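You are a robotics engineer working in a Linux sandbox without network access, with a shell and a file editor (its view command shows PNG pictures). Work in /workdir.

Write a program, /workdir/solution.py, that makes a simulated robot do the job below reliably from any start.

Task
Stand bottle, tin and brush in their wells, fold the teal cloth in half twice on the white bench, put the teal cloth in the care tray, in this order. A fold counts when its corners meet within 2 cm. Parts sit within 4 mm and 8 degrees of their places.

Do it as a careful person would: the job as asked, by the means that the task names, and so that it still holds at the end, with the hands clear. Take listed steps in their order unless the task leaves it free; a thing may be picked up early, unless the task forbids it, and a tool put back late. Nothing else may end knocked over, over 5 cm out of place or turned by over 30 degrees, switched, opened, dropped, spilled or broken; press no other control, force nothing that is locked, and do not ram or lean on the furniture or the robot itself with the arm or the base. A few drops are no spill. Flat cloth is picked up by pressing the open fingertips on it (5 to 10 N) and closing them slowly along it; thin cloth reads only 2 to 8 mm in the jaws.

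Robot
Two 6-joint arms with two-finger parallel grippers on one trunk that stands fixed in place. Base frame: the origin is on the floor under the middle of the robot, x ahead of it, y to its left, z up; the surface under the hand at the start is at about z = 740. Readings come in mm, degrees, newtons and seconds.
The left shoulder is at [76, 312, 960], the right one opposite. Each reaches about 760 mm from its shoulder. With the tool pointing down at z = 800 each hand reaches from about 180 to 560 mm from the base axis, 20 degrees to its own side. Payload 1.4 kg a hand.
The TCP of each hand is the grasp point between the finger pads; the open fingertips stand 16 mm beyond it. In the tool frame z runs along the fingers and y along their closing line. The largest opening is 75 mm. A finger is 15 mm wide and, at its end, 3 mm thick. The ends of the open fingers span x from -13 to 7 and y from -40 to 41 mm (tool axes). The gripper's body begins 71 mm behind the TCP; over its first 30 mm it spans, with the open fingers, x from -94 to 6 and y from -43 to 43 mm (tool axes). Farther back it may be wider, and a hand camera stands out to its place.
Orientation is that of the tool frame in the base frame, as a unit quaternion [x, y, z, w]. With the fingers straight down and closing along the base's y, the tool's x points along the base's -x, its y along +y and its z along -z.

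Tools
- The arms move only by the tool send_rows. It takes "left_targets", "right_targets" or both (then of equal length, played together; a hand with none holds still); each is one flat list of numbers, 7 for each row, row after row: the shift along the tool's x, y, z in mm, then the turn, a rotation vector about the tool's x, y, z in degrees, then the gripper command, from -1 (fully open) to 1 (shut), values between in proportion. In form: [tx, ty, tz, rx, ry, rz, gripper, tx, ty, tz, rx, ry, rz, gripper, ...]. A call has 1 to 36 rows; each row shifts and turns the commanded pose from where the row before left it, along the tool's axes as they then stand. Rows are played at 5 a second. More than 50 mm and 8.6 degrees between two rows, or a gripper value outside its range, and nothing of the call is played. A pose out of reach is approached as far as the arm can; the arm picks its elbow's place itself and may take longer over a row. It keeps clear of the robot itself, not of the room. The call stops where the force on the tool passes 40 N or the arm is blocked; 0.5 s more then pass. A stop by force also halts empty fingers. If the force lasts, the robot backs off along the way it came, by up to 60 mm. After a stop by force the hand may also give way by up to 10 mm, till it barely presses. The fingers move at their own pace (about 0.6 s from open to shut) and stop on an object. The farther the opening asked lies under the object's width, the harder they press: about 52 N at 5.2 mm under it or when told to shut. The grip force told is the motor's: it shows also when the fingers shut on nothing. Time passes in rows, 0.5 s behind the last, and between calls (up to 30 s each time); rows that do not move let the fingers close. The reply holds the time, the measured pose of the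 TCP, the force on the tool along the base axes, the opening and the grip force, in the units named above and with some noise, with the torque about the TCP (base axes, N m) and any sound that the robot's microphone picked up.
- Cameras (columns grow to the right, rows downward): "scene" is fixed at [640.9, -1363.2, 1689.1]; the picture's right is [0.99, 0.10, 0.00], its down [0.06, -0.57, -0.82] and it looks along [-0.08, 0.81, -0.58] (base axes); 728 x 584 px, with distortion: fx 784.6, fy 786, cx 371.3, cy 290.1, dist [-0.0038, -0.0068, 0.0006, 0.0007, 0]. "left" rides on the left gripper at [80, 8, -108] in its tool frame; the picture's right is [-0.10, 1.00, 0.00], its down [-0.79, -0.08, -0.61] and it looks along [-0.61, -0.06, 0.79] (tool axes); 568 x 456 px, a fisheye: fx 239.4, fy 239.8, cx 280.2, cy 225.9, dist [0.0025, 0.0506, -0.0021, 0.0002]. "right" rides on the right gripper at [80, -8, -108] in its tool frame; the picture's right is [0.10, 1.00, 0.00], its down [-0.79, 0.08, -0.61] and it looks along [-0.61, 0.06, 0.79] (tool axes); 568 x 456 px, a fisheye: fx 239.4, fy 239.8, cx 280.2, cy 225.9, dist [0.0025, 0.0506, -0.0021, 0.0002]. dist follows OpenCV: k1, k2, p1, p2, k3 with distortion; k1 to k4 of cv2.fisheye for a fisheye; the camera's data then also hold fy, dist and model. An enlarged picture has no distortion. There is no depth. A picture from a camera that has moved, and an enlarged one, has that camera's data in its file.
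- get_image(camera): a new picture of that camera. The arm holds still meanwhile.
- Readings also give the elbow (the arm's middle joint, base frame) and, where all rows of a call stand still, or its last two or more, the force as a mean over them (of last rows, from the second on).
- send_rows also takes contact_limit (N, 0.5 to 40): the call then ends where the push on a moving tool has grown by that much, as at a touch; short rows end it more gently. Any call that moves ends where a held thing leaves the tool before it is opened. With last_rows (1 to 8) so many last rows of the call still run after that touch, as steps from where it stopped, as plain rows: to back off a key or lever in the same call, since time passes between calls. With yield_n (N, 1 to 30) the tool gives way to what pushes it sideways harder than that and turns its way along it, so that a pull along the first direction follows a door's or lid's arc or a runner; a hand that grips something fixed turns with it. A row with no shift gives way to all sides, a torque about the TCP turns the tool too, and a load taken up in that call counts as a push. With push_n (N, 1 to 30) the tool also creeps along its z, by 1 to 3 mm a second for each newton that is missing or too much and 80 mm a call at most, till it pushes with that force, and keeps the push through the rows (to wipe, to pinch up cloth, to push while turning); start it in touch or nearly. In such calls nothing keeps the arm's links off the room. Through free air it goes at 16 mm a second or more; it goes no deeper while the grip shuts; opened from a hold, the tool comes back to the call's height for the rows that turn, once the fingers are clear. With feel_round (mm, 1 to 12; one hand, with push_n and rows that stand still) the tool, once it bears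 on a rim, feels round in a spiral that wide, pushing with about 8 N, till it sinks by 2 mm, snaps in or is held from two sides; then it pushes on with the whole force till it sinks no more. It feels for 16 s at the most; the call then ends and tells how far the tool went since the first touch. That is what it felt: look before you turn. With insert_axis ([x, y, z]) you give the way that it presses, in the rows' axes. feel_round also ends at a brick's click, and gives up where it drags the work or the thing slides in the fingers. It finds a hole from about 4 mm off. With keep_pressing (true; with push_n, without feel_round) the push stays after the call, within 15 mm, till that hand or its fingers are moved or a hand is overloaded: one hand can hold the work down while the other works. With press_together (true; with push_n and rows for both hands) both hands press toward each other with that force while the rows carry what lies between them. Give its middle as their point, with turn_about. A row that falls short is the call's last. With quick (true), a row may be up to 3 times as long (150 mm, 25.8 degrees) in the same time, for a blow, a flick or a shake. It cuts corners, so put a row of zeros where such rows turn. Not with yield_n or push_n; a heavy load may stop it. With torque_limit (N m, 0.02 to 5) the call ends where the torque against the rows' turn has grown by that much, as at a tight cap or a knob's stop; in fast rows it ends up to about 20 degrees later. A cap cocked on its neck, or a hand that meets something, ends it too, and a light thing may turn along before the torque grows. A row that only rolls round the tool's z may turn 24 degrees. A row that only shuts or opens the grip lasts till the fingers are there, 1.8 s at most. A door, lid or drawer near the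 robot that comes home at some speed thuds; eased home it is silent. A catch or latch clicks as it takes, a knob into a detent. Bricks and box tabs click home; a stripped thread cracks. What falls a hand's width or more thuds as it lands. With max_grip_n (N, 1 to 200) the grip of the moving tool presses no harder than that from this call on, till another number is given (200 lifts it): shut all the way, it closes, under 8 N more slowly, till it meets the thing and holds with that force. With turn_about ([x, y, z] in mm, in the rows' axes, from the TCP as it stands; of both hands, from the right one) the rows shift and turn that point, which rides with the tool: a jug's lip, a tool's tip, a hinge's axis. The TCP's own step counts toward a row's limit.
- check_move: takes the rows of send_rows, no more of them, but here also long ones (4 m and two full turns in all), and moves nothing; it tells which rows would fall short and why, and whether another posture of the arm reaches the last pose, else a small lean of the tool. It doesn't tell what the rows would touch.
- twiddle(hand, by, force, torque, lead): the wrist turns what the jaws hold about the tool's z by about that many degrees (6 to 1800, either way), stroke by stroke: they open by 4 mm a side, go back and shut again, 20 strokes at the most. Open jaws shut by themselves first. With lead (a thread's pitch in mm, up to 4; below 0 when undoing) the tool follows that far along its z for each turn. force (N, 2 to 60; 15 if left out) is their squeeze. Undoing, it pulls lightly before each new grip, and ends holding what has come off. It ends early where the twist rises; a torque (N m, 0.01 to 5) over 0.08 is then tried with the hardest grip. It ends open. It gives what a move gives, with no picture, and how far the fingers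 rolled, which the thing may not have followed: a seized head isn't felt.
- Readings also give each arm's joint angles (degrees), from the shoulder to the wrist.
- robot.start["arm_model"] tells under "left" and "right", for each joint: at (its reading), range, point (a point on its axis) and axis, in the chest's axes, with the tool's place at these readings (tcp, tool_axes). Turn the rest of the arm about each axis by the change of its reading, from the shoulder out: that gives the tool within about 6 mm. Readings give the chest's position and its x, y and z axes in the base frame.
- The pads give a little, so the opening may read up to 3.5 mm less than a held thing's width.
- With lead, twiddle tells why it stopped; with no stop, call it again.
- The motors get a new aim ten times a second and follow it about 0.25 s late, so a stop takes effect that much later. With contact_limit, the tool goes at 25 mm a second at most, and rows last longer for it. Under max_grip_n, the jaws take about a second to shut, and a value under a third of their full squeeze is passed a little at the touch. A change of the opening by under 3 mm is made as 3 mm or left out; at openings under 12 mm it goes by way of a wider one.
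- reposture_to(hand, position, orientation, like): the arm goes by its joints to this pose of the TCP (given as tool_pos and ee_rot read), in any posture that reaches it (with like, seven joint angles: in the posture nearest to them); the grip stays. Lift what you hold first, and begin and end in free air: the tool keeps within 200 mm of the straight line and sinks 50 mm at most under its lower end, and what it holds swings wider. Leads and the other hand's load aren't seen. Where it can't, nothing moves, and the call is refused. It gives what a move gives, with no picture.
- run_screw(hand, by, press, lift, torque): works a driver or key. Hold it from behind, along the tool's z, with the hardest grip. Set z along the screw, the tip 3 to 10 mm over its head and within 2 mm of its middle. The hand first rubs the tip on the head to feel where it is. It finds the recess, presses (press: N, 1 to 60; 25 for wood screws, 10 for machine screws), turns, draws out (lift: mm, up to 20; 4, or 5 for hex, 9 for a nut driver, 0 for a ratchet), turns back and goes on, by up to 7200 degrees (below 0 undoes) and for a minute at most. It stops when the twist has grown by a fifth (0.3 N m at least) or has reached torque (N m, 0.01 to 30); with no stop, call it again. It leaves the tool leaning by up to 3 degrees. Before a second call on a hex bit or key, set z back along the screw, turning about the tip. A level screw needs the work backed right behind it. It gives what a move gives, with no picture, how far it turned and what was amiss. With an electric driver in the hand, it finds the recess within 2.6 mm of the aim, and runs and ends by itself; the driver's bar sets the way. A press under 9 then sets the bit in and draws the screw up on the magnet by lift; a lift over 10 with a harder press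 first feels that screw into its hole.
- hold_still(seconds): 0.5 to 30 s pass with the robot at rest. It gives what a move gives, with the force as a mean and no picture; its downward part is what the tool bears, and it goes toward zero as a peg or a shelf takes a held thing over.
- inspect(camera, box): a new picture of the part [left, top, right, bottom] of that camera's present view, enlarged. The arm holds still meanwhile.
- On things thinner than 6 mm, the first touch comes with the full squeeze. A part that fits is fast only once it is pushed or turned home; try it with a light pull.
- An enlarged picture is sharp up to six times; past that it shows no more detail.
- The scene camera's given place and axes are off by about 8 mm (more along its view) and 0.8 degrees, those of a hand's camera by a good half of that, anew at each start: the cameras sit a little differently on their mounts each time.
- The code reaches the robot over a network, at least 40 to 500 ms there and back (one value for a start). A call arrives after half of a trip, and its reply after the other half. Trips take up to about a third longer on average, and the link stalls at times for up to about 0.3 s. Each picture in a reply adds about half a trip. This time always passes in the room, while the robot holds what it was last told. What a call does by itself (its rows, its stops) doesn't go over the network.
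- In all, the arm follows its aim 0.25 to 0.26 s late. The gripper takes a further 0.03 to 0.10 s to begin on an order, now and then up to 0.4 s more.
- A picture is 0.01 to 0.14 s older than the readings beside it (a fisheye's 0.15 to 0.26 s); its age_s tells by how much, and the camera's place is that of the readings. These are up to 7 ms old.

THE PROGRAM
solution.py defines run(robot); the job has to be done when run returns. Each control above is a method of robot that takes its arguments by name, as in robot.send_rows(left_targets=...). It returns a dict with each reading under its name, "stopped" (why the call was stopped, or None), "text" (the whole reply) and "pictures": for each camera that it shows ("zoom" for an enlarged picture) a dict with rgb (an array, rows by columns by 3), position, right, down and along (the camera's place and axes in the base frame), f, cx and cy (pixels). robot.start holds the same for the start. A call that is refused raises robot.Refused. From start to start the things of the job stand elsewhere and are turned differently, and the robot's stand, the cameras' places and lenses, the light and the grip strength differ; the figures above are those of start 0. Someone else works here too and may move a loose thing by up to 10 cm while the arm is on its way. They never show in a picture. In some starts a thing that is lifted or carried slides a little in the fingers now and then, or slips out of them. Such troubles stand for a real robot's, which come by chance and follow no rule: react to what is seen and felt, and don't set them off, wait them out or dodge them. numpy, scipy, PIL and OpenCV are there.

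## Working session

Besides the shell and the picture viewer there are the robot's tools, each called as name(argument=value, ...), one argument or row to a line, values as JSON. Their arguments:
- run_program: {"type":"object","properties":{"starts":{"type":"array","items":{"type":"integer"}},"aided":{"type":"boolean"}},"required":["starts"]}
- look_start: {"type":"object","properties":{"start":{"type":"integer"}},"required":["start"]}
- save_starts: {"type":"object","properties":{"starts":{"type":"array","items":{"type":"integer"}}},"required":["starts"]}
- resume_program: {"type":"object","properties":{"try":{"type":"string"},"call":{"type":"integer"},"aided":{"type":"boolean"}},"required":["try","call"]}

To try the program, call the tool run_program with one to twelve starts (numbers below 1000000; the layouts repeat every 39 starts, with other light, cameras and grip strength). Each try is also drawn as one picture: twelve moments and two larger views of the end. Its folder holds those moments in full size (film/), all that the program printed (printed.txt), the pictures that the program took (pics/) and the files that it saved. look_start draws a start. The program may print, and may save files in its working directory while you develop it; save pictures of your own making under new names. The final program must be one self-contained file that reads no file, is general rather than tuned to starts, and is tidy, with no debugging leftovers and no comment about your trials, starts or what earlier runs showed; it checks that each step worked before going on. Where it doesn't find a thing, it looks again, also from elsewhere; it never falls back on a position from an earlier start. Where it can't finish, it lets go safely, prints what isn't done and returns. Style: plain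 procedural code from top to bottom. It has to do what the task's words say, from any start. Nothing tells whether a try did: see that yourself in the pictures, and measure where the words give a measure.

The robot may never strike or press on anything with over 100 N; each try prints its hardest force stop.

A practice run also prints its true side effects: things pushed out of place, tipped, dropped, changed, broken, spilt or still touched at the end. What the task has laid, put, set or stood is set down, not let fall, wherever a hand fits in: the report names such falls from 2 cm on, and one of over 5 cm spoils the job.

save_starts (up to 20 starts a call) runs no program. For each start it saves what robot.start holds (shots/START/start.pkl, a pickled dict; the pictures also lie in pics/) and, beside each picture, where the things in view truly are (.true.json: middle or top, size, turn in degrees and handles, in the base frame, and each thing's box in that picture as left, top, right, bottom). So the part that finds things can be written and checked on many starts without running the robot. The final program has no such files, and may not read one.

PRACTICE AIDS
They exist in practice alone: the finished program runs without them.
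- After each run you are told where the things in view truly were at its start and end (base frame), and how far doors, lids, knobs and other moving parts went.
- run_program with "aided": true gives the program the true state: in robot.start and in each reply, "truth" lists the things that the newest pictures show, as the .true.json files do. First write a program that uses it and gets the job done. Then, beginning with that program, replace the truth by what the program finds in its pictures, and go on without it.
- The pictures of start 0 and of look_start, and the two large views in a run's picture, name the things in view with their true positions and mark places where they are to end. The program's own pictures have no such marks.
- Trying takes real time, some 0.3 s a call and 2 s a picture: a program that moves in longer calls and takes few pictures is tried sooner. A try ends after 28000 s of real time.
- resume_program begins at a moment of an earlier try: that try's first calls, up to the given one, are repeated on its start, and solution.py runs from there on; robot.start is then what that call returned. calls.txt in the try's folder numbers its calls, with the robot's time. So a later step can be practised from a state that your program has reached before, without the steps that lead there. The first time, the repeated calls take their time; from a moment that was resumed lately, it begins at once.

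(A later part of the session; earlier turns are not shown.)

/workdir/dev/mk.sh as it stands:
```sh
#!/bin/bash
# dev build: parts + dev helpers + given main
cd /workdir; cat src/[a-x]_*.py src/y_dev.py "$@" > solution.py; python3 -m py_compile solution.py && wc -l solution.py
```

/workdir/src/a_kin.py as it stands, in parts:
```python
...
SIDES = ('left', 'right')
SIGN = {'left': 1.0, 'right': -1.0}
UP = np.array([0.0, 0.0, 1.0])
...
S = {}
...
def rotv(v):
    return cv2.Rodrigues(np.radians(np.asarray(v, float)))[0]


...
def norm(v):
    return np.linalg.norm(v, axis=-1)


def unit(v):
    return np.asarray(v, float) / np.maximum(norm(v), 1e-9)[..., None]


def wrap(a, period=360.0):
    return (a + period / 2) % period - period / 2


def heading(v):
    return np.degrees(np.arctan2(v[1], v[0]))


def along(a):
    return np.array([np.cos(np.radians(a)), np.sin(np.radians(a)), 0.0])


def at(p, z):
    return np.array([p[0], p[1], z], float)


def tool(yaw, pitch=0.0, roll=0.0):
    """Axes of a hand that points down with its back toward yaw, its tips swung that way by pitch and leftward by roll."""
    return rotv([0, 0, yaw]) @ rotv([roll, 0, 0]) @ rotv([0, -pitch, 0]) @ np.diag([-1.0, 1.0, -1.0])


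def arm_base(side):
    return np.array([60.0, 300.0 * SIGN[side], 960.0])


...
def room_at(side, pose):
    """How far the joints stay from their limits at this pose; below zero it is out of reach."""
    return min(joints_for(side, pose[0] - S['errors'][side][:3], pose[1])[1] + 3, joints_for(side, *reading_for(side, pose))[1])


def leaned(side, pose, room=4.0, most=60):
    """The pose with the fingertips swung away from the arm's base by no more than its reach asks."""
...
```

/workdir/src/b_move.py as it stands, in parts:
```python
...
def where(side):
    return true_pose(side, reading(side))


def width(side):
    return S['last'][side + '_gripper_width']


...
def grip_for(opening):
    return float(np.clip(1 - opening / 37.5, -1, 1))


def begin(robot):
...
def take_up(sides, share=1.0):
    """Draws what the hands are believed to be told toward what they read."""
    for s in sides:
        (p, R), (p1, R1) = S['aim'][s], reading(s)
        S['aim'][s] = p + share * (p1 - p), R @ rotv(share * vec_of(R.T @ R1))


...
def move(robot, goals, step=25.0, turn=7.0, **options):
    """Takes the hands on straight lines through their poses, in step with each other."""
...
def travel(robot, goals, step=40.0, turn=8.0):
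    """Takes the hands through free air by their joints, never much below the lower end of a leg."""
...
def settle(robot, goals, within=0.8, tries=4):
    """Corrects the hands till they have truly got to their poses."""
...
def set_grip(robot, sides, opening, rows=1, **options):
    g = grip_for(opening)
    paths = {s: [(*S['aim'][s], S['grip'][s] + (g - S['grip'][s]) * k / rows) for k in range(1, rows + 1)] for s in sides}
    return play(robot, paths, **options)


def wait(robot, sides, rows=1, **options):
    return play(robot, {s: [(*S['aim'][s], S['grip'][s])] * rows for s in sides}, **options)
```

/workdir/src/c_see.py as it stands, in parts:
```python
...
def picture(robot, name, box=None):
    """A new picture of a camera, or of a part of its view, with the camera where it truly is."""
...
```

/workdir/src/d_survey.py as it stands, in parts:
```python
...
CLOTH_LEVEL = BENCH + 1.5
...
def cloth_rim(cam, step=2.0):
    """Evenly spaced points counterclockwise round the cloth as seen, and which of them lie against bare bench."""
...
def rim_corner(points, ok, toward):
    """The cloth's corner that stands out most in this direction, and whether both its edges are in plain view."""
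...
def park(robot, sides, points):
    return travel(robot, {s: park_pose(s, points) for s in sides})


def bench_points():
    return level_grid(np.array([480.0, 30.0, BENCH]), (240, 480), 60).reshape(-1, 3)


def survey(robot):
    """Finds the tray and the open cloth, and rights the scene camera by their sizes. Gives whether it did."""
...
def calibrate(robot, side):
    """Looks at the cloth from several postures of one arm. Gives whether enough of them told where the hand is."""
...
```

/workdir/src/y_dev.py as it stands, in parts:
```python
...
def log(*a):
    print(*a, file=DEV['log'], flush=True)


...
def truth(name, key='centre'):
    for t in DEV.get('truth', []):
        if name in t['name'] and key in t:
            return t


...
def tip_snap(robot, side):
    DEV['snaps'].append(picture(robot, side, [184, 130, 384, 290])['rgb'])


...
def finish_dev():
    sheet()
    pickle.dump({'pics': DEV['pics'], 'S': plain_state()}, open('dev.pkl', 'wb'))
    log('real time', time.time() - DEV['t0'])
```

View /workdir/runs/009_start21/film.png

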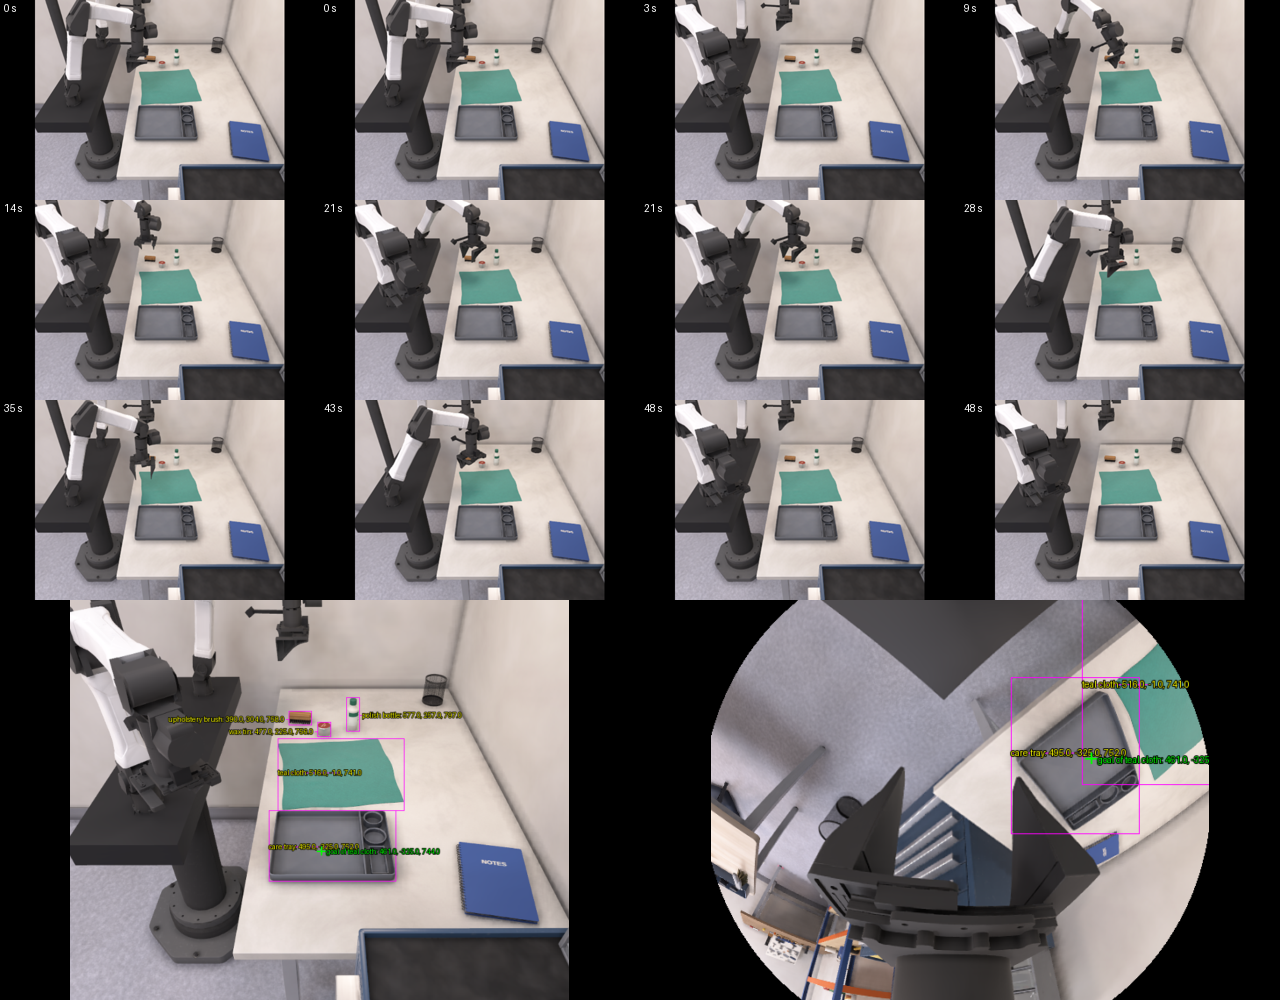

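```bash
cd /workdir; cat > src/f_cloth.py <<'EOF'


# ---------------------------------------------------------------- handling the cloth

def tips_at(side, point, yaw, tilt=0.0, room=3.0):
    """The pose with the fingers' ends at point and their closing line across yaw, leaning about that line as the reach asks."""
    for pitch in sorted(range(-40, 51, 2), key=abs):
        R = tool(yaw, pitch, tilt)
        end = np.array([5.5 if pitch > 0 else -8.0 if pitch < 0 else -1.0, 0.0, 16.0])
        pose = point - R @ end, R
        if room_at(side, pose) >= room:
            return pose
    return None


def raised(pose, by):
    return pose[0] + by * UP, pose[1]


def pinch(robot, sides, push=7.0, rows=8):
    """Presses the fingertips on the cloth and closes them along it."""
    wait(robot, sides, 6, push_n=push)
    for _ in range(3):
        if not set_grip(robot, sides, 0, rows, push_n=push):
            break
        for s in sides:
            S['grip'][s] = grip_for(width(s))
        rows = 3
    for s in sides:
        S['grip'][s] = 1.0


def corner_near(cam, guess, toward, within=60.0):
    """The cloth's corner near guess as a picture shows it, or None."""
    rim, ok = cloth_rim(cam)
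    near = norm(rim - guess) < within
    if near.sum() < 20:
        return None
    first = np.argmin(near) if not near.all() else 0
    rim, ok, near = (np.roll(a, -first, 0) for a in (rim, ok, near))
    corner, seen = rim_corner(rim[near], ok[near], toward)
    return corner if seen else None
EOF
cat > dev/m_common.py <<'EOF'


def dev_setup(robot):
    begin(robot)
    picture(robot, 'scene')
    park(robot, SIDES, bench_points())
    assert survey(robot)
    c = np.array(truth('cloth')['own_corners'])[:, :2]; m = S['corners'][:, :2]
    a = c - c.mean(0); b = m - m.mean(0)
    ang = np.degrees(np.arctan2(np.sum(a[:, 0] * b[:, 1] - a[:, 1] * b[:, 0]), np.sum(a * b)))
    S['T'] = (rotv([0, 0, ang]), at(c.mean(0), 0), at(m.mean(0), 0))
    for s in SIDES:
        calibrate(robot, s)
        park(robot, [s], bench_points())


def mine(p):
    R, a, b = S['T']
    return (np.asarray(p, float) - a) @ R.T + b


def tc(tag='', out=None):
    t = truth('cloth')
    c = mine(t['own_corners'])
    (out or log)(tag, 'CLOTH', c.astype(int).tolist(), 'top', t['top_z'], 'open', t['lies_open'], 'd03 %.0f d12 %.0f d01 %.0f d23 %.0f d02 %.0f d13 %.0f' % tuple(norm(c[i] - c[j]) for i, j in ((0, 3), (1, 2), (0, 1), (2, 3), (0, 2), (1, 3))))
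    return c
EOF
cat > dev/m2.py <<'EOF'


def run(robot):
    try:
        dev_setup(robot)
        rng = np.random.default_rng(int(S['corners'][0, 0] * 100))
        res = []
        picture(robot, 'scene')
        c = tc()
        for trial in range(8):
            u = unit(c[3] + c[2] - c[0] - c[1]); u[2] = 0; base = heading(u)
            w = rng.choice([30, 40, 50]); push = rng.choice([5, 7, 10])
            par, poses = {}, {}
            for s, k in (('left', 0), ('right', 1)):
                g = SIGN[s]
                kind = rng.choice(['edge', 'diag']); out = rng.choice([-6, -2, 3]); tilt = rng.choice([0, 3])
                inward = base - g * (45 if kind == 'diag' else 0)
                yaw = inward - g * 90
                corner = at(c[k], CLOTH_LEVEL)
                if kind == 'diag' and tips_at(s, corner, yaw) is None or kind == 'diag' and abs(wrap(yaw - heading(corner - arm_base(s)))) > 108:
                    yaw += 180
                p = corner + along(inward) * (w / 2 - out) + (along(base - g * 90) * 10 if kind == 'edge' else 0)
                sense = np.sign(along(yaw + 90) @ along(inward))
                poses[s] = tips_at(s, p + 4 * UP, yaw, tilt * sense)
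                par[s] = dict(kind=str(kind), out=int(out), tilt=int(tilt), w=int(w), push=int(push), yaw=round(yaw))
            if any(p is None for p in poses.values()):
                log('no pose', par); continue
            if trial == 0:
                travel(robot, {s: [leaned(s, (at(poses[s][0], 930), poses[s][1]))] for s in SIDES})
            travel(robot, {s: [raised(poses[s], 50)] for s in SIDES})
            set_grip(robot, SIDES, w)
            move(robot, poses, step=15)
            settle(robot, poses, 1.2, 2)
            before = {s: where(s) for s in SIDES}
            pinch(robot, SIDES, push)
            after = {s: where(s) for s in SIDES}
            up = {s: raised(after[s], 35) for s in SIDES}
            why = move(robot, up, step=10)
            take_up(SIDES)
            for s in SIDES:
                par[s].update(width=width(s), grip=S['last'][s + '_grasp_force'], drift=np.round(after[s][0] - before[s][0], 1).tolist(), z=round(after[s][0][2], 1))
                tip_snap(robot, s)
            c1 = tc('held')
            for s, k in (('left', 0), ('right', 1)):
                par[s]['held'] = np.round(c1[k] - where(s)[0]).tolist()
            move(robot, {s: raised(poses[s], 0) for s in SIDES}, step=12)
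            set_grip(robot, SIDES, 30, 3)
            move(robot, {s: raised(poses[s], 60) for s in SIDES}, step=12)
            picture(robot, 'scene')
            c2 = tc('after')
            for s, k in (('left', 0), ('right', 1)):
                par[s]['moved'] = np.round(c2[k] - c[k]).tolist(); par[s]['open'] = truth('cloth')['lies_open']
                log('RES', trial, s, par[s]); res.append(par[s])
            c = c2
        pickle.dump(res, open('res.pkl', 'wb'))
    finally:
        finish_dev()
EOF
dev/mk.sh dev/m_common.py dev/m2.py
```

```text
999 solution.py
```

run_program(
  starts=[21,3,10,23,8,0],
  aided=true,
)

```text
start 21: the program ran to its end; ended at 244 s after 152 calls; force stops 0; side effects: none; picture: runs/010_start21/film.png
truly, at the start (base frame, mm): polish bottle middle [577.0, 257.0, 797.0], turned 112.0 degrees; wax tin middle [477.0, 225.0, 756.0], turned 60.0 degrees; upholstery brush middle [390.0, 304.0, 758.0], turned 172.0 degrees; teal cloth middle [516.0, -1.0, 741.0], its own corners [[321.0, 155.0, 741.0], [362.0, -186.0, 741.0], [702.0, -151.0, 741.0], [661.0, 190.0, 741.0]], 100% lying open; white bench top [645.0, -15.0, 740.0], turned -90.0 degrees; care tray top [461.0, -325.0, 744.0], turned -90.0 degrees; care tray middle [495.0, -325.0, 752.0], turned -90.0 degrees
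truly, at the end (base frame, mm): polish bottle middle [577.0, 257.0, 797.0], turned 112.0 degrees; wax tin middle [477.0, 225.0, 756.0], turned 60.0 degrees; upholstery brush middle [390.0, 304.0, 758.0], turned 172.0 degrees; teal cloth middle [494.0, -16.0, 741.0], its own corners [[291.0, 109.0, 745.0], [384.0, -204.0, 741.0], [694.0, -142.0, 741.0], [609.0, 191.0, 741.0]], 100% lying open; white bench top [645.0, -15.0, 740.0], turned -90.0 degrees; care tray top [461.0, -325.0, 744.0], turned -90.0 degrees; care tray middle [495.0, -325.0, 752.0], turned -90.0 degrees

start 3: the program ran to its end; ended at 238 s after 149 calls; force stops 0; side effects: none; picture: runs/010_start3/film.png
truly, at the start (base frame, mm): polish bottle middle [488.0, 393.0, 797.0], turned 159.0 degrees; wax tin middle [574.0, 391.0, 756.0], turned 14.0 degrees; upholstery brush middle [317.0, 338.0, 758.0], turned 120.0 degrees; teal cloth middle [511.0, 112.0, 741.0], its own corners [[332.0, 286.0, 741.0], [340.0, -57.0, 741.0], [681.0, -55.0, 741.0], [673.0, 288.0, 741.0]], 100% lying open; white bench top [595.0, 85.0, 740.0], turned -90.0 degrees; care tray top [411.0, -225.0, 744.0], turned -90.0 degrees; care tray middle [445.0, -225.0, 752.0], turned -90.0 degrees
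truly, at the end (base frame, mm): polish bottle middle [488.0, 393.0, 797.0], turned 159.0 degrees; wax tin middle [574.0, 391.0, 756.0], turned 14.0 degrees; upholstery brush middle [306.0, 346.0, 758.0], turned 118.0 degrees; teal cloth middle [432.0, 104.0, 741.0], its own corners [[252.0, 261.0, 741.0], [299.0, -64.0, 741.0], [609.0, -53.0, 741.0], [581.0, 289.0, 741.0]], 100% lying open; white bench top [595.0, 85.0, 740.0], turned -90.0 degrees; care tray top [411.0, -225.0, 744.0], turned -90.0 degrees; care tray middle [445.0, -225.0, 752.0], turned -90.0 degrees

start 10: the program ran to its end; ended at 235 s after 151 calls; force stops 0; side effects: none; picture: runs/010_start10/film.png
truly, at the start (base frame, mm): polish bottle middle [465.0, 337.0, 797.0], turned 134.0 degrees; wax tin middle [303.0, 282.0, 756.0], turned 48.0 degrees; upholstery brush middle [343.0, 429.0, 758.0], turned 73.0 degrees; teal cloth middle [490.0, 41.0, 741.0], its own corners [[318.0, 223.0, 741.0], [312.0, -121.0, 741.0], [654.0, -133.0, 741.0], [659.0, 210.0, 741.0]], 100% lying open; white bench top [595.0, 35.0, 740.0], turned -90.0 degrees; care tray top [411.0, -275.0, 744.0], turned -90.0 degrees; care tray middle [445.0, -275.0, 752.0], turned -90.0 degrees
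truly, at the end (base frame, mm): polish bottle middle [465.0, 337.0, 797.0], turned 134.0 degrees; wax tin middle [303.0, 282.0, 756.0], turned 48.0 degrees; upholstery brush middle [343.0, 429.0, 758.0], turned 73.0 degrees; teal cloth middle [427.0, 31.0, 741.0], its own corners [[263.0, 200.0, 741.0], [276.0, -109.0, 741.0], [592.0, -140.0, 741.0], [591.0, 204.0, 741.0]], 100% lying open; white bench top [595.0, 35.0, 740.0], turned -90.0 degrees; care tray top [411.0, -275.0, 744.0], turned -90.0 degrees; care tray middle [445.0, -275.0, 752.0], turned -90.0 degrees

start 23: the program ran to its end; ended at 234 s after 151 calls; force stops 0; side effects: none; picture: runs/010_start23/film.png
truly, at the start (base frame, mm): polish bottle middle [605.0, 286.0, 797.0], turned -81.0 degrees; wax tin middle [478.0, 248.0, 756.0], turned 78.0 degrees; upholstery brush middle [364.0, 285.0, 758.0], turned -42.0 degrees; teal cloth middle [464.0, -17.0, 741.0], its own corners [[286.0, 159.0, 741.0], [291.0, -184.0, 741.0], [633.0, -186.0, 741.0], [628.0, 157.0, 741.0]], 100% lying open; white bench top [545.0, -15.0, 740.0], turned -90.0 degrees; care tray top [361.0, -325.0, 744.0], turned -90.0 degrees; care tray middle [395.0, -325.0, 752.0], turned -90.0 degrees
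truly, at the end (base frame, mm): polish bottle middle [605.0, 286.0, 797.0], turned -81.0 degrees; wax tin middle [478.0, 248.0, 756.0], turned 78.0 degrees; upholstery brush middle [364.0, 285.0, 758.0], turned -42.0 degrees; teal cloth middle [371.0, -36.0, 742.0], its own corners [[212.0, 121.0, 741.0], [269.0, -170.0, 741.0], [533.0, -205.0, 741.0], [526.0, 139.0, 741.0]], 92% lying open; white bench top [545.0, -15.0, 740.0], turned -90.0 degrees; care tray top [361.0, -325.0, 744.0], turned -90.0 degrees; care tray middle [395.0, -325.0, 752.0], turned -90.0 degrees

start 8: the program ran to its end; ended at 212 s after 148 calls; force stops 0; side effects: none; picture: runs/010_start8/film.png
truly, at the start (base frame, mm): polish bottle middle [304.0, 398.0, 797.0], turned 72.0 degrees; wax tin middle [495.0, 343.0, 756.0], turned 25.0 degrees; upholstery brush middle [343.0, 289.0, 758.0], turned -155.0 degrees; teal cloth middle [438.0, 48.0, 741.0], its own corners [[240.0, 200.0, 741.0], [288.0, -140.0, 741.0], [627.0, -98.0, 741.0], [579.0, 242.0, 741.0]], 100% lying open; white bench top [545.0, 35.0, 740.0], turned -90.0 degrees; care tray top [361.0, -275.0, 744.0], turned -90.0 degrees; care tray middle [395.0, -275.0, 752.0], turned -90.0 degrees
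truly, at the end (base frame, mm): polish bottle middle [304.0, 398.0, 797.0], turned 72.0 degrees; wax tin middle [495.0, 343.0, 756.0], turned 25.0 degrees; upholstery brush middle [343.0, 289.0, 758.0], turned -155.0 degrees; teal cloth middle [366.0, 1.0, 742.0], its own corners [[186.0, 162.0, 741.0], [273.0, -156.0, 741.0], [521.0, -163.0, 741.0], [523.0, 174.0, 741.0]], 92% lying open; white bench top [545.0, 35.0, 740.0], turned -90.0 degrees; care tray top [361.0, -275.0, 744.0], turned -90.0 degrees; care tray middle [395.0, -275.0, 752.0], turned -90.0 degrees

start 0: the program ran to its end; ended at 247 s after 155 calls; force stops 0; side effects: none; picture: runs/010_start0/film.png
truly, at the start (base frame, mm): polish bottle middle [370.0, 341.0, 797.0], turned 27.0 degrees; wax tin middle [521.0, 271.0, 756.0], turned -97.0 degrees; upholstery brush middle [617.0, 298.0, 758.0], turned 25.0 degrees; teal cloth middle [520.0, -2.0, 741.0], its own corners [[345.0, 176.0, 741.0], [345.0, -167.0, 741.0], [687.0, -173.0, 741.0], [686.0, 170.0, 741.0]], 100% lying open; white bench top [645.0, -15.0, 740.0], turned -90.0 degrees; care tray top [461.0, -325.0, 744.0], turned -90.0 degrees; care tray middle [495.0, -325.0, 752.0], turned -90.0 degrees
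truly, at the end (base frame, mm): polish bottle middle [370.0, 341.0, 797.0], turned 27.0 degrees; wax tin middle [521.0, 271.0, 756.0], turned -97.0 degrees; upholstery brush middle [617.0, 298.0, 758.0], turned 25.0 degrees; teal cloth middle [432.0, -17.0, 740.0], its own corners [[277.0, 145.0, 709.0], [305.0, -170.0, 741.0], [602.0, -180.0, 741.0], [585.0, 162.0, 741.0]], 96% lying open; white bench top [645.0, -15.0, 740.0], turned -90.0 degrees; care tray top [461.0, -325.0, 744.0], turned -90.0 degrees; care tray middle [495.0, -325.0, 752.0], turned -90.0 degrees
```

```bash
cd /workdir; for d in runs/010_*; do echo $d; grep -E "RES|real|no pose" $d/log.txt | sed "s/[{}':,]//g; s/np.float64//g" | cut -c1-200; done
```

```text
runs/010_start0
RES 0 left kind edge out 3 tilt 3 w 50 push 10 yaw -91 width 2.4 grip 45.7 drift [9.0 -1.3 -6.7] z (754.1) held [1.0 8.0 -15.0] moved [-9.0 -15.0 1.0] open 1.0
RES 0 right kind diag out -6 tilt 0 w 50 push 10 yaw 314 width 2.4 grip 52.0 drift [6.1 8.6 -6.2] z (754.8) held [-4.0 -3.0 -23.0] moved [-3.0 1.0 0.0] open 1.0
RES 1 left kind edge out -6 tilt 0 w 50 push 5 yaw -91 width 2.0 grip 51.9 drift [7.7 -1.5 -5.8] z (755.4) held [-8.0 12.0 -28.0] moved [-21.0 0.0 -1.0] open 0.98
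RES 1 right kind edge out 3 tilt 0 w 50 push 5 yaw 89 width 2.4 grip 52.5 drift [8.2 2.9 -3.6] z (756.2) held [-9.0 -8.0 -29.0] moved [-8.0 0.0 2.0] open 0.98
RES 2 left kind edge out 3 tilt 3 w 40 push 10 yaw -90 width 0.0 grip 40.1 drift [4.4 1.5 -5.6] z (755.2) held [-22.0 2.0 -30.0] moved [-3.0 -3.0 0.0] open 0.98
RES 2 right kind edge out -2 tilt 0 w 40 push 10 yaw 90 width 2.4 grip 51.4 drift [4.6 -0.9 -4.6] z (755.9) held [-15.0 -12.0 -25.0] moved [-5.0 -3.0 1.0] open 0.98
RES 3 left kind edge out -6 tilt 0 w 40 push 10 yaw -90 width 2.0 grip 52.2 drift [8.4 1.7 -5.6] z (755.5) held [-3.0 6.0 -29.0] moved [-5.0 -4.0 1.0] open 0.93
RES 3 right kind edge out -2 tilt 3 w 40 push 10 yaw 90 width 2.4 grip 52.4 drift [4.8 -2.4 -4.7] z (756.3) held [-11.0 -9.0 -29.0] moved [-4.0 -4.0 0.0] open 0.93
RES 4 left kind diag out -2 tilt 3 w 40 push 7 yaw -132 width 1.7 grip 51.9 drift [12.9 -7.6 -5.4] z (755.9) held [-5.0 13.0 -8.0] moved [-4.0 5.0 0.0] open 0.95
RES 4 right kind diag out -2 tilt 3 w 40 push 7 yaw 318 width 2.7 grip 51.8 drift [3.4 5.6 -7.5] z (755.0) held [-3.0 -3.0 -23.0] moved [-9.0 5.0 -3.0] open 0.95
RES 5 left kind diag out 3 tilt 3 w 40 push 5 yaw -135 width 2.0 grip 51.2 drift [13.9 -8.2 -5.8] z (755.4) held [-9.0 -9.0 -12.0] moved [-17.0 -2.0 -13.0] open 0.98
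RES 5 right kind edge out -2 tilt 3 w 40 push 5 yaw 90 width 2.4 grip 51.9 drift [1.3 1.4 -3.5] z (756.6) held [-10.0 -10.0 -30.0] moved [-5.0 0.0 2.0] open 0.98
RES 6 left kind edge out -2 tilt 3 w 30 push 7 yaw -89 width 1.7 grip 51.9 drift [-8.1 3.5 -4.9] z (755.9) held [1.0 6.0 -30.0] moved [8.0 -6.0 -20.0] open 0.95
RES 6 right kind edge out -6 tilt 0 w 30 push 7 yaw 91 width 2.4 grip 51.6 drift [8.7 2.4 -5.0] z (756.3) held [-9.0 -7.0 -31.0] moved [-11.0 -5.0 0.0] open 0.95
RES 7 left kind diag out -2 tilt 0 w 50 push 10 yaw -136 width 0.0 grip 40.0 drift [7.0 -2.2 -6.5] z (754.9) held [-33.0 14.0 -59.0] moved [-17.0 -6.0 0.0] open 0.96
RES 7 right kind diag out 3 tilt 0 w 50 push 10 yaw 314 width 2.7 grip 52.4 drift [15.9 12.3 -5.9] z (754.7) held [-2.0 2.0 -7.0] moved [5.0 3.0 -2.0] open 0.96
real time 667.8869895935059
runs/010_start10
RES 0 left kind edge out -6 tilt 3 w 50 push 5 yaw -92 width 0.0 grip 25.1 drift [-0.0 0.7 -3.7] z (756.7) held [-28.0 2.0 -39.0] moved [1.0 -7.0 0.0] open 1.0
RES 0 right kind edge out 3 tilt 3 w 50 push 5 yaw 88 width 2.2 grip 49.3 drift [5.9 0.7 -4.3] z (756.3) held [1.0 -5.0 -16.0] moved [-2.0 2.0 0.0] open 1.0
RES 1 left kind diag out -2 tilt 0 w 40 push 7 yaw 42 width 0.0 grip 44.4 drift [2.8 -3.5 -4.6] z (757.0) held [-15.0 16.0 -36.0] moved [-4.0 -3.0 0.0] open 1.0
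RES 1 right kind edge out 3 tilt 3 w 40 push 7 yaw 87 width 2.2 grip 57.4 drift [5.5 0.6 -4.4] z (755.9) held [1.0 -9.0 -16.0] moved [-7.0 -0.0 0.0] open 1.0
RES 2 left kind diag out -6 tilt 0 w 30 push 5 yaw 42 width 0.0 grip 44.9 drift [2.4 -3.6 -5.2] z (756.8) held [-21.0 15.0 -37.0] moved [-11.0 -3.0 0.0] open 1.0
RES 2 right kind edge out 3 tilt 0 w 30 push 5 yaw 87 width 2.2 grip 58.6 drift [5.3 2.1 -4.8] z (756.6) held [1.0 -9.0 -17.0] moved [-14.0 -1.0 0.0] open 1.0
RES 3 left kind edge out -6 tilt 0 w 40 push 7 yaw -93 width 2.2 grip 58.1 drift [3.0 0.1 -3.6] z (757.4) held [-5.0 13.0 -33.0] moved [-17.0 -0.0 3.0] open 1.0
RES 3 right kind diag out 3 tilt 0 w 40 push 7 yaw 132 width 2.0 grip 58.1 drift [14.4 9.9 -5.2] z (756.4) held [-2.0 1.0 -13.0] moved [3.0 6.0 0.0] open 1.0
RES 4 left kind edge out 3 tilt 3 w 40 push 5 yaw -92 width 2.2 grip 58.0 drift [4.4 0.9 -4.2] z (756.8) held [1.0 9.0 -16.0] moved [-11.0 -0.0 -2.0] open 1.0
RES 4 right kind edge out -2 tilt 0 w 40 push 5 yaw 88 width 2.2 grip 58.3 drift [-0.1 0.2 -3.5] z (757.3) held [-1.0 -3.0 -20.0] moved [-3.0 3.0 0.0] open 1.0
RES 5 left kind edge out -6 tilt 3 w 40 push 5 yaw -93 width 0.0 grip 44.4 drift [-1.7 1.4 -3.9] z (756.8) held [-20.0 9.0 -41.0] moved [3.0 0.0 -1.0] open 1.0
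RES 5 right kind edge out -2 tilt 3 w 40 push 5 yaw 87 width 0.0 grip 44.6 drift [1.0 -0.6 -4.5] z (757.1) held [-12.0 -7.0 -37.0] moved [9.0 -1.0 0.0] open 1.0
RES 6 left kind edge out -2 tilt 0 w 50 push 10 yaw -93 width 2.2 grip 57.8 drift [6.1 1.9 -5.2] z (756.8) held [-5.0 9.0 -33.0] moved [-11.0 1.0 2.0] open 1.0
RES 6 right kind edge out 3 tilt 3 w 50 push 10 yaw 87 width 0.0 grip 44.4 drift [0.1 2.0 -5.3] z (756.7) held [-42.0 -2.0 -32.0] moved [-22.0 5.0 0.0] open 1.0
RES 7 left kind diag out 3 tilt 3 w 50 push 5 yaw 43 width 0.0 grip 44.5 drift [0.3 -2.3 -5.6] z (756.4) held [-16.0 8.0 -39.0] moved [-5.0 -11.0 -2.0] open 1.0
RES 7 right kind diag out -2 tilt 0 w 50 push 5 yaw 133 width 1.7 grip 58.5 drift [-0.7 -2.6 -3.8] z (757.4) held [-3.0 -4.0 -37.0] moved [0.0 -2.0 0.0] open 1.0
real time 629.1166987419128
runs/010_start21
RES 0 left kind edge out -6 tilt 3 w 40 push 10 yaw -84 width 0.0 grip 42.5 drift [11.6 -0.6 -5.4] z (755.8) held [-19.0 1.0 -30.0] moved [12.0 -4.0 0.0] open 1.0
RES 0 right kind edge out -6 tilt 3 w 40 push 10 yaw 96 width 0.0 grip 41.6 drift [13.2 0.8 -4.7] z (756.6) held [-8.0 -8.0 -27.0] moved [19.0 0.0 0.0] open 1.0
RES 1 left kind diag out -6 tilt 3 w 30 push 10 yaw -129 width 0.0 grip 42.5 drift [8.0 -1.7 -4.5] z (756.5) held [-11.0 2.0 -31.0] moved [2.0 -12.0 0.0] open 1.0
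RES 1 right kind diag out -6 tilt 0 w 30 push 10 yaw 321 width 2.2 grip 54.6 drift [5.6 4.1 -4.8] z (755.1) held [-4.0 -3.0 -26.0] moved [-4.0 -2.0 0.0] open 1.0
RES 2 left kind edge out -6 tilt 0 w 30 push 5 yaw -83 width 0.0 grip 42.3 drift [5.9 -1.3 -4.5] z (757.0) held [-31.0 2.0 -34.0] moved [-14.0 -10.0 0.0] open 1.0
RES 2 right kind diag out 3 tilt 0 w 30 push 5 yaw 322 width 2.2 grip 54.8 drift [5.4 5.0 -5.6] z (755.5) held [2.0 1.0 -17.0] moved [-5.0 -11.0 0.0] open 1.0
RES 3 left kind diag out -6 tilt 3 w 50 push 7 yaw -128 width 0.0 grip 42.5 drift [2.6 0.1 -4.8] z (757.0) held [-17.0 8.0 -34.0] moved [7.0 -7.0 0.0] open 1.0
RES 3 right kind edge out -2 tilt 3 w 50 push 7 yaw 97 width 0.0 grip 32.0 drift [6.5 0.3 -4.4] z (756.6) held [-17.0 -15.0 -32.0] moved [9.0 -5.0 0.0] open 1.0
RES 4 left kind diag out -2 tilt 0 w 30 push 10 yaw -127 width 0.0 grip 42.3 drift [9.7 -6.0 -3.5] z (757.5) held [-27.0 7.0 -35.0] moved [-6.0 -7.0 0.0] open 1.0
RES 4 right kind edge out 3 tilt 0 w 30 push 10 yaw 98 width 1.6 grip 51.8 drift [10.2 0.9 -3.8] z (756.9) held [-6.0 3.0 -31.0] moved [-3.0 1.0 0.0] open 1.0
RES 5 left kind edge out 3 tilt 0 w 50 push 5 yaw -81 width 3.1 grip 15.0 drift [8.7 -1.7 -4.1] z (757.0) held [0.0 10.0 -10.0] moved [-11.0 -3.0 11.0] open 1.0
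RES 5 right kind diag out 3 tilt 0 w 50 push 5 yaw 324 width 1.6 grip 55.0 drift [-2.6 -3.4 -10.7] z (755.7) held [1.0 -7.0 -26.0] moved [-5.0 -3.0 0.0] open 1.0
RES 6 left kind diag out -6 tilt 0 w 40 push 7 yaw -124 width 0.0 grip 42.3 drift [4.1 -1.4 -3.8] z (757.2) held [-29.0 12.0 -29.0] moved [-9.0 -0.0 -7.0] open 0.99
RES 6 right kind edge out -2 tilt 3 w 40 push 7 yaw 101 width 0.9 grip 0.1 drift [0.2 -1.1 -3.9] z (756.8) held [-3.0 -8.0 -32.0] moved [15.0 2.0 0.0] open 0.99
RES 7 left kind edge out -6 tilt 3 w 40 push 5 yaw -78 width 2.2 grip 55.2 drift [1.3 0.6 -3.9] z (757.7) held [-11.0 8.0 -30.0] moved [-11.0 -3.0 0.0] open 1.0
RES 7 right kind diag out -6 tilt 3 w 40 push 5 yaw 327 width 1.9 grip 15.3 drift [-0.7 1.4 -7.1] z (755.8) held [-13.0 -7.0 -23.0] moved [-4.0 -0.0 0.0] open 1.0
real time 619.3371543884277
runs/010_start23
RES 0 left kind diag out -2 tilt 0 w 40 push 5 yaw -135 width 0.3 grip 56.7 drift [9.0 -5.5 -2.8] z (758.4) held [-16.0 3.0 -19.0] moved [-21.0 -7.0 0.0] open 1.0
RES 0 right kind edge out 3 tilt 0 w 40 push 5 yaw 90 width 2.1 grip 57.7 drift [8.7 1.4 -3.2] z (757.8) held [1.0 -3.0 -17.0] moved [-10.0 6.0 3.0] open 1.0
RES 1 left kind diag out -2 tilt 3 w 40 push 7 yaw -134 width 0.0 grip 43.9 drift [3.9 -0.9 -2.5] z (758.4) held [-21.0 -2.0 -37.0] moved [-5.0 -12.0 2.0] open 1.0
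RES 1 right kind diag out -2 tilt 0 w 40 push 7 yaw 136 width 2.7 grip 12.0 drift [7.2 3.7 -4.4] z (757.3) held [-6.0 -2.0 -23.0] moved [-0.0 2.0 -3.0] open 1.0
RES 2 left kind diag out 3 tilt 3 w 30 push 7 yaw -135 width 1.8 grip 42.5 drift [10.7 -10.2 -4.1] z (757.8) held [4.0 3.0 -5.0] moved [-8.0 1.0 8.0] open 1.0
RES 2 right kind diag out 3 tilt 0 w 30 push 7 yaw 135 width 2.4 grip 57.1 drift [9.6 7.1 -4.3] z (757.3) held [-1.0 3.0 -18.0] moved [-10.0 1.0 0.0] open 1.0
RES 3 left kind diag out -2 tilt 3 w 40 push 7 yaw -135 width 0.0 grip 43.4 drift [1.1 -0.7 -39.2] z (758.5) held [-23.0 1.0 -34.0] moved [-10.0 -8.0 -3.0] open 1.0
RES 3 right kind edge out 3 tilt 3 w 40 push 7 yaw 90 width 2.9 grip 9.4 drift [9.1 -0.4 -21.8] z (757.3) held [0.0 -7.0 -10.0] moved [-2.0 -9.0 0.0] open 1.0
RES 4 left kind edge out 3 tilt 3 w 30 push 7 yaw -91 width 1.9 grip 56.9 drift [8.8 -1.4 -3.3] z (758.1) held [2.0 10.0 -14.0] moved [-20.0 -1.0 -1.0] open 0.99
RES 4 right kind edge out -6 tilt 3 w 30 push 7 yaw 89 width 0.0 grip 43.6 drift [1.8 -0.3 -3.4] z (757.6) held [-25.0 11.0 -38.0] moved [-4.0 19.0 0.0] open 0.99
RES 5 left kind edge out -6 tilt 0 w 50 push 10 yaw -90 width 2.7 grip 56.9 drift [5.3 0.1 -2.2] z (759.1) held [-0.0 3.0 -21.0] moved [-1.0 -1.0 -6.0] open 0.92
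RES 5 right kind edge out -6 tilt 3 w 50 push 10 yaw 90 width 2.1 grip 56.5 drift [1.0 -1.1 -3.3] z (757.9) held [-16.0 -5.0 -38.0] moved [6.0 2.0 0.0] open 0.92
RES 6 left kind edge out 3 tilt 0 w 30 push 7 yaw -91 width 1.3 grip 57.2 drift [4.3 -0.9 -2.0] z (759.0) held [-9.0 -5.0 -24.0] moved [-10.0 -1.0 0.0] open 0.91
RES 6 right kind diag out -2 tilt 0 w 30 push 7 yaw 134 width 1.9 grip 56.7 drift [5.3 3.2 -2.6] z (758.5) held [-1.0 -15.0 -40.0] moved [-1.0 -4.0 0.0] open 0.91
RES 7 left kind edge out -6 tilt 0 w 30 push 5 yaw -90 width 1.3 grip 56.9 drift [2.3 0.3 -2.2] z (759.2) held [-10.0 -3.0 -25.0] moved [1.0 -9.0 0.0] open 0.92
RES 7 right kind diag out -2 tilt 0 w 30 push 5 yaw 135 width 2.2 grip 56.9 drift [2.5 -1.1 -3.1] z (758.4) held [1.0 -11.0 -43.0] moved [-1.0 -3.0 0.0] open 0.92
real time 653.9841063022614
runs/010_start3
RES 0 left kind diag out 3 tilt 0 w 40 push 5 yaw 45 width 1.9 grip 57.6 drift [7.0 -7.5 -2.1] z (757.3) held [2.0 1.0 -17.0] moved [-6.0 2.0 0.0] open 1.0
RES 0 right kind edge out 3 tilt 0 w 40 push 5 yaw 90 width 2.2 grip 58.6 drift [8.1 3.9 -4.6] z (757.0) held [-0.0 -1.0 -17.0] moved [-8.0 12.0 2.0] open 1.0
RES 1 left kind edge out -6 tilt 0 w 30 push 10 yaw -90 width 0.0 grip 35.5 drift [1.4 -0.0 -3.2] z (757.1) held [-28.0 4.0 -35.0] moved [-9.0 -4.0 0.0] open 1.0
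RES 1 right kind diag out -6 tilt 3 w 30 push 10 yaw 135 width 2.2 grip 58.3 drift [4.8 1.2 -2.7] z (757.2) held [-10.0 1.0 -28.0] moved [-6.0 1.0 -2.0] open 1.0
RES 2 left kind edge out 3 tilt 0 w 40 push 10 yaw -91 width 2.8 grip 6.6 drift [3.8 0.7 -4.1] z (756.6) held [1.0 9.0 -16.0] moved [-11.0 -2.0 0.0] open 1.0
RES 2 right kind diag out 3 tilt 3 w 40 push 10 yaw 134 width 2.2 grip 57.6 drift [10.1 9.4 -4.6] z (756.3) held [-1.0 1.0 -16.0] moved [-3.0 1.0 0.0] open 1.0
RES 3 left kind edge out -6 tilt 3 w 40 push 5 yaw -90 width 0.0 grip 44.2 drift [0.2 1.1 -4.3] z (756.9) held [-34.0 -7.0 -39.0] moved [-11.0 -15.0 0.0] open 0.98
RES 3 right kind edge out -2 tilt 0 w 40 push 5 yaw 90 width 2.2 grip 58.5 drift [5.4 0.8 -3.4] z (757.6) held [-16.0 -3.0 -29.0] moved [-5.0 -10.0 2.0] open 0.98
RES 4 left kind diag out -2 tilt 0 w 40 push 10 yaw 43 width 0.0 grip 44.6 drift [1.8 -2.9 -4.9] z (756.9) held [-13.0 17.0 -34.0] moved [-1.0 -3.0 0.0] open 1.0
RES 4 right kind diag out -6 tilt 0 w 40 push 10 yaw 133 width 2.8 grip 7.9 drift [2.0 -0.3 -5.1] z (756.8) held [-7.0 -5.0 -21.0] moved [0.0 1.0 -2.0] open 1.0
RES 5 left kind diag out -6 tilt 0 w 40 push 10 yaw 44 width 0.0 grip 34.4 drift [1.0 -2.0 -4.7] z (757.1) held [-30.0 21.0 -35.0] moved [-14.0 0.0 0.0] open 1.0
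RES 5 right kind edge out -6 tilt 3 w 40 push 10 yaw 89 width 2.2 grip 58.6 drift [1.7 0.5 -4.3] z (757.2) held [-16.0 -15.0 -18.0] moved [-4.0 -9.0 5.0] open 1.0
RES 6 left kind diag out -6 tilt 0 w 30 push 10 yaw 47 width 0.0 grip 44.0 drift [1.2 -2.5 -4.9] z (757.0) held [-20.0 16.0 -37.0] moved [-9.0 0.0 0.0] open 0.99
RES 6 right kind edge out -2 tilt 0 w 30 push 10 yaw 92 width 2.5 grip 57.5 drift [3.5 1.7 -4.3] z (756.9) held [-15.0 -10.0 -20.0] moved [-11.0 -1.0 -1.0] open 0.99
RES 7 left kind edge out -2 tilt 0 w 50 push 10 yaw -88 width 2.2 grip 57.4 drift [5.3 2.0 -4.3] z (757.0) held [-6.0 10.0 -31.0] moved [-19.0 -3.0 0.0] open 1.0
RES 7 right kind diag out -2 tilt 0 w 50 push 10 yaw 137 width 2.5 grip 57.9 drift [9.4 4.8 -4.6] z (757.1) held [-5.0 -6.0 -28.0] moved [-4.0 -2.0 -4.0] open 1.0
real time 615.2001309394836
runs/010_start8
RES 0 left kind edge out 3 tilt 3 w 30 push 5 yaw -83 width 0.0 grip 46.0 drift [3.1 0.1 -2.5] z (757.5) held [-11.0 4.0 -44.0] moved [3.0 -1.0 0.0] open 1.0
RES 0 right kind edge out -2 tilt 3 w 30 push 5 yaw 97 width 0.0 grip 45.5 drift [1.6 0.1 -3.3] z (757.7) held [-15.0 -7.0 -38.0] moved [1.0 3.0 0.0] open 1.0
RES 1 left kind edge out -2 tilt 0 w 30 push 10 yaw -84 width 0.0 grip 46.1 drift [3.6 -0.4 -4.1] z (757.6) held [-21.0 -3.0 -39.0] moved [-3.0 -8.0 0.0] open 1.0
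RES 1 right kind edge out 3 tilt 3 w 30 push 10 yaw 96 width 1.5 grip 59.7 drift [7.3 2.6 -4.7] z (757.2) held [1.0 -4.0 -4.0] moved [-7.0 -3.0 4.0] open 1.0
RES 2 left kind edge out -6 tilt 0 w 50 push 5 yaw -84 width 2.0 grip 60.2 drift [2.3 0.6 -3.3] z (757.7) held [-6.0 6.0 -32.0] moved [-9.0 -3.0 2.0] open 0.98
RES 2 right kind edge out 3 tilt 3 w 50 push 5 yaw 96 width 2.1 grip 59.5 drift [5.1 1.2 -4.7] z (757.4) held [1.0 -1.0 1.0] moved [-7.0 -2.0 2.0] open 0.98
RES 3 left kind edge out -2 tilt 3 w 50 push 10 yaw -87 width 2.2 grip 59.8 drift [4.7 1.8 -4.3] z (757.5) held [-0.0 10.0 -34.0] moved [-11.0 -1.0 -2.0] open 0.97
RES 3 right kind edge out -6 tilt 3 w 50 push 10 yaw 93 width 2.9 grip 60.5 drift [1.8 -0.2 -4.5] z (757.6) held [-6.0 -9.0 -31.0] moved [-2.0 -6.0 -6.0] open 0.97
RES 4 left kind edge out -6 tilt 3 w 40 push 7 yaw -88 width 2.0 grip 60.0 drift [1.8 0.6 -3.4] z (758.0) held [2.0 10.0 -33.0] moved [-19.0 -7.0 0.0] open 0.97
RES 4 right kind diag out -6 tilt 0 w 40 push 7 yaw 137 width 2.4 grip 60.2 drift [10.0 6.3 -2.4] z (758.0) held [-16.0 -19.0 -37.0] moved [-20.0 -4.0 1.0] open 0.97
RES 5 left kind edge out 3 tilt 0 w 40 push 10 yaw -89 width 0.0 grip 46.2 drift [1.5 0.7 -3.7] z (757.8) held [-28.0 -4.0 -40.0] moved [-9.0 -9.0 0.0] open 0.97
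RES 5 right kind diag out -6 tilt 3 w 40 push 10 yaw 136 width 2.4 grip 60.6 drift [10.4 6.5 -4.1] z (757.9) held [-10.0 1.0 -27.0] moved [-1.0 7.0 -1.0] open 0.97
RES 6 left kind edge out 3 tilt 3 w 50 push 10 yaw -91 width 0.0 grip 45.6 drift [1.2 -0.5 -55.7] z (757.9) held [-23.0 5.0 -42.0] moved [-1.0 -5.0 0.0] open 0.92
RES 6 right kind edge out -6 tilt 3 w 50 push 10 yaw 89 width 2.9 grip 60.0 drift [2.5 0.1 -35.1] z (757.8) held [-8.0 -9.0 -32.0] moved [20.0 -7.0 0.0] open 0.92
RES 7 left kind diag out -2 tilt 0 w 40 push 7 yaw -136 width 0.0 grip 45.8 drift [1.3 -3.0 -19.0] z (813.1) held [-25.0 9.0 -99.0] moved [-5.0 -4.0 0.0] open 0.92
RES 7 right kind diag out -6 tilt 0 w 40 push 7 yaw 134 width 0.0 grip 45.3 drift [1.8 -0.2 -38.8] z (761.6) held [-19.0 -18.0 -42.0] moved [1.0 -4.0 0.0] open 0.92
real time 614.2422068119049
```

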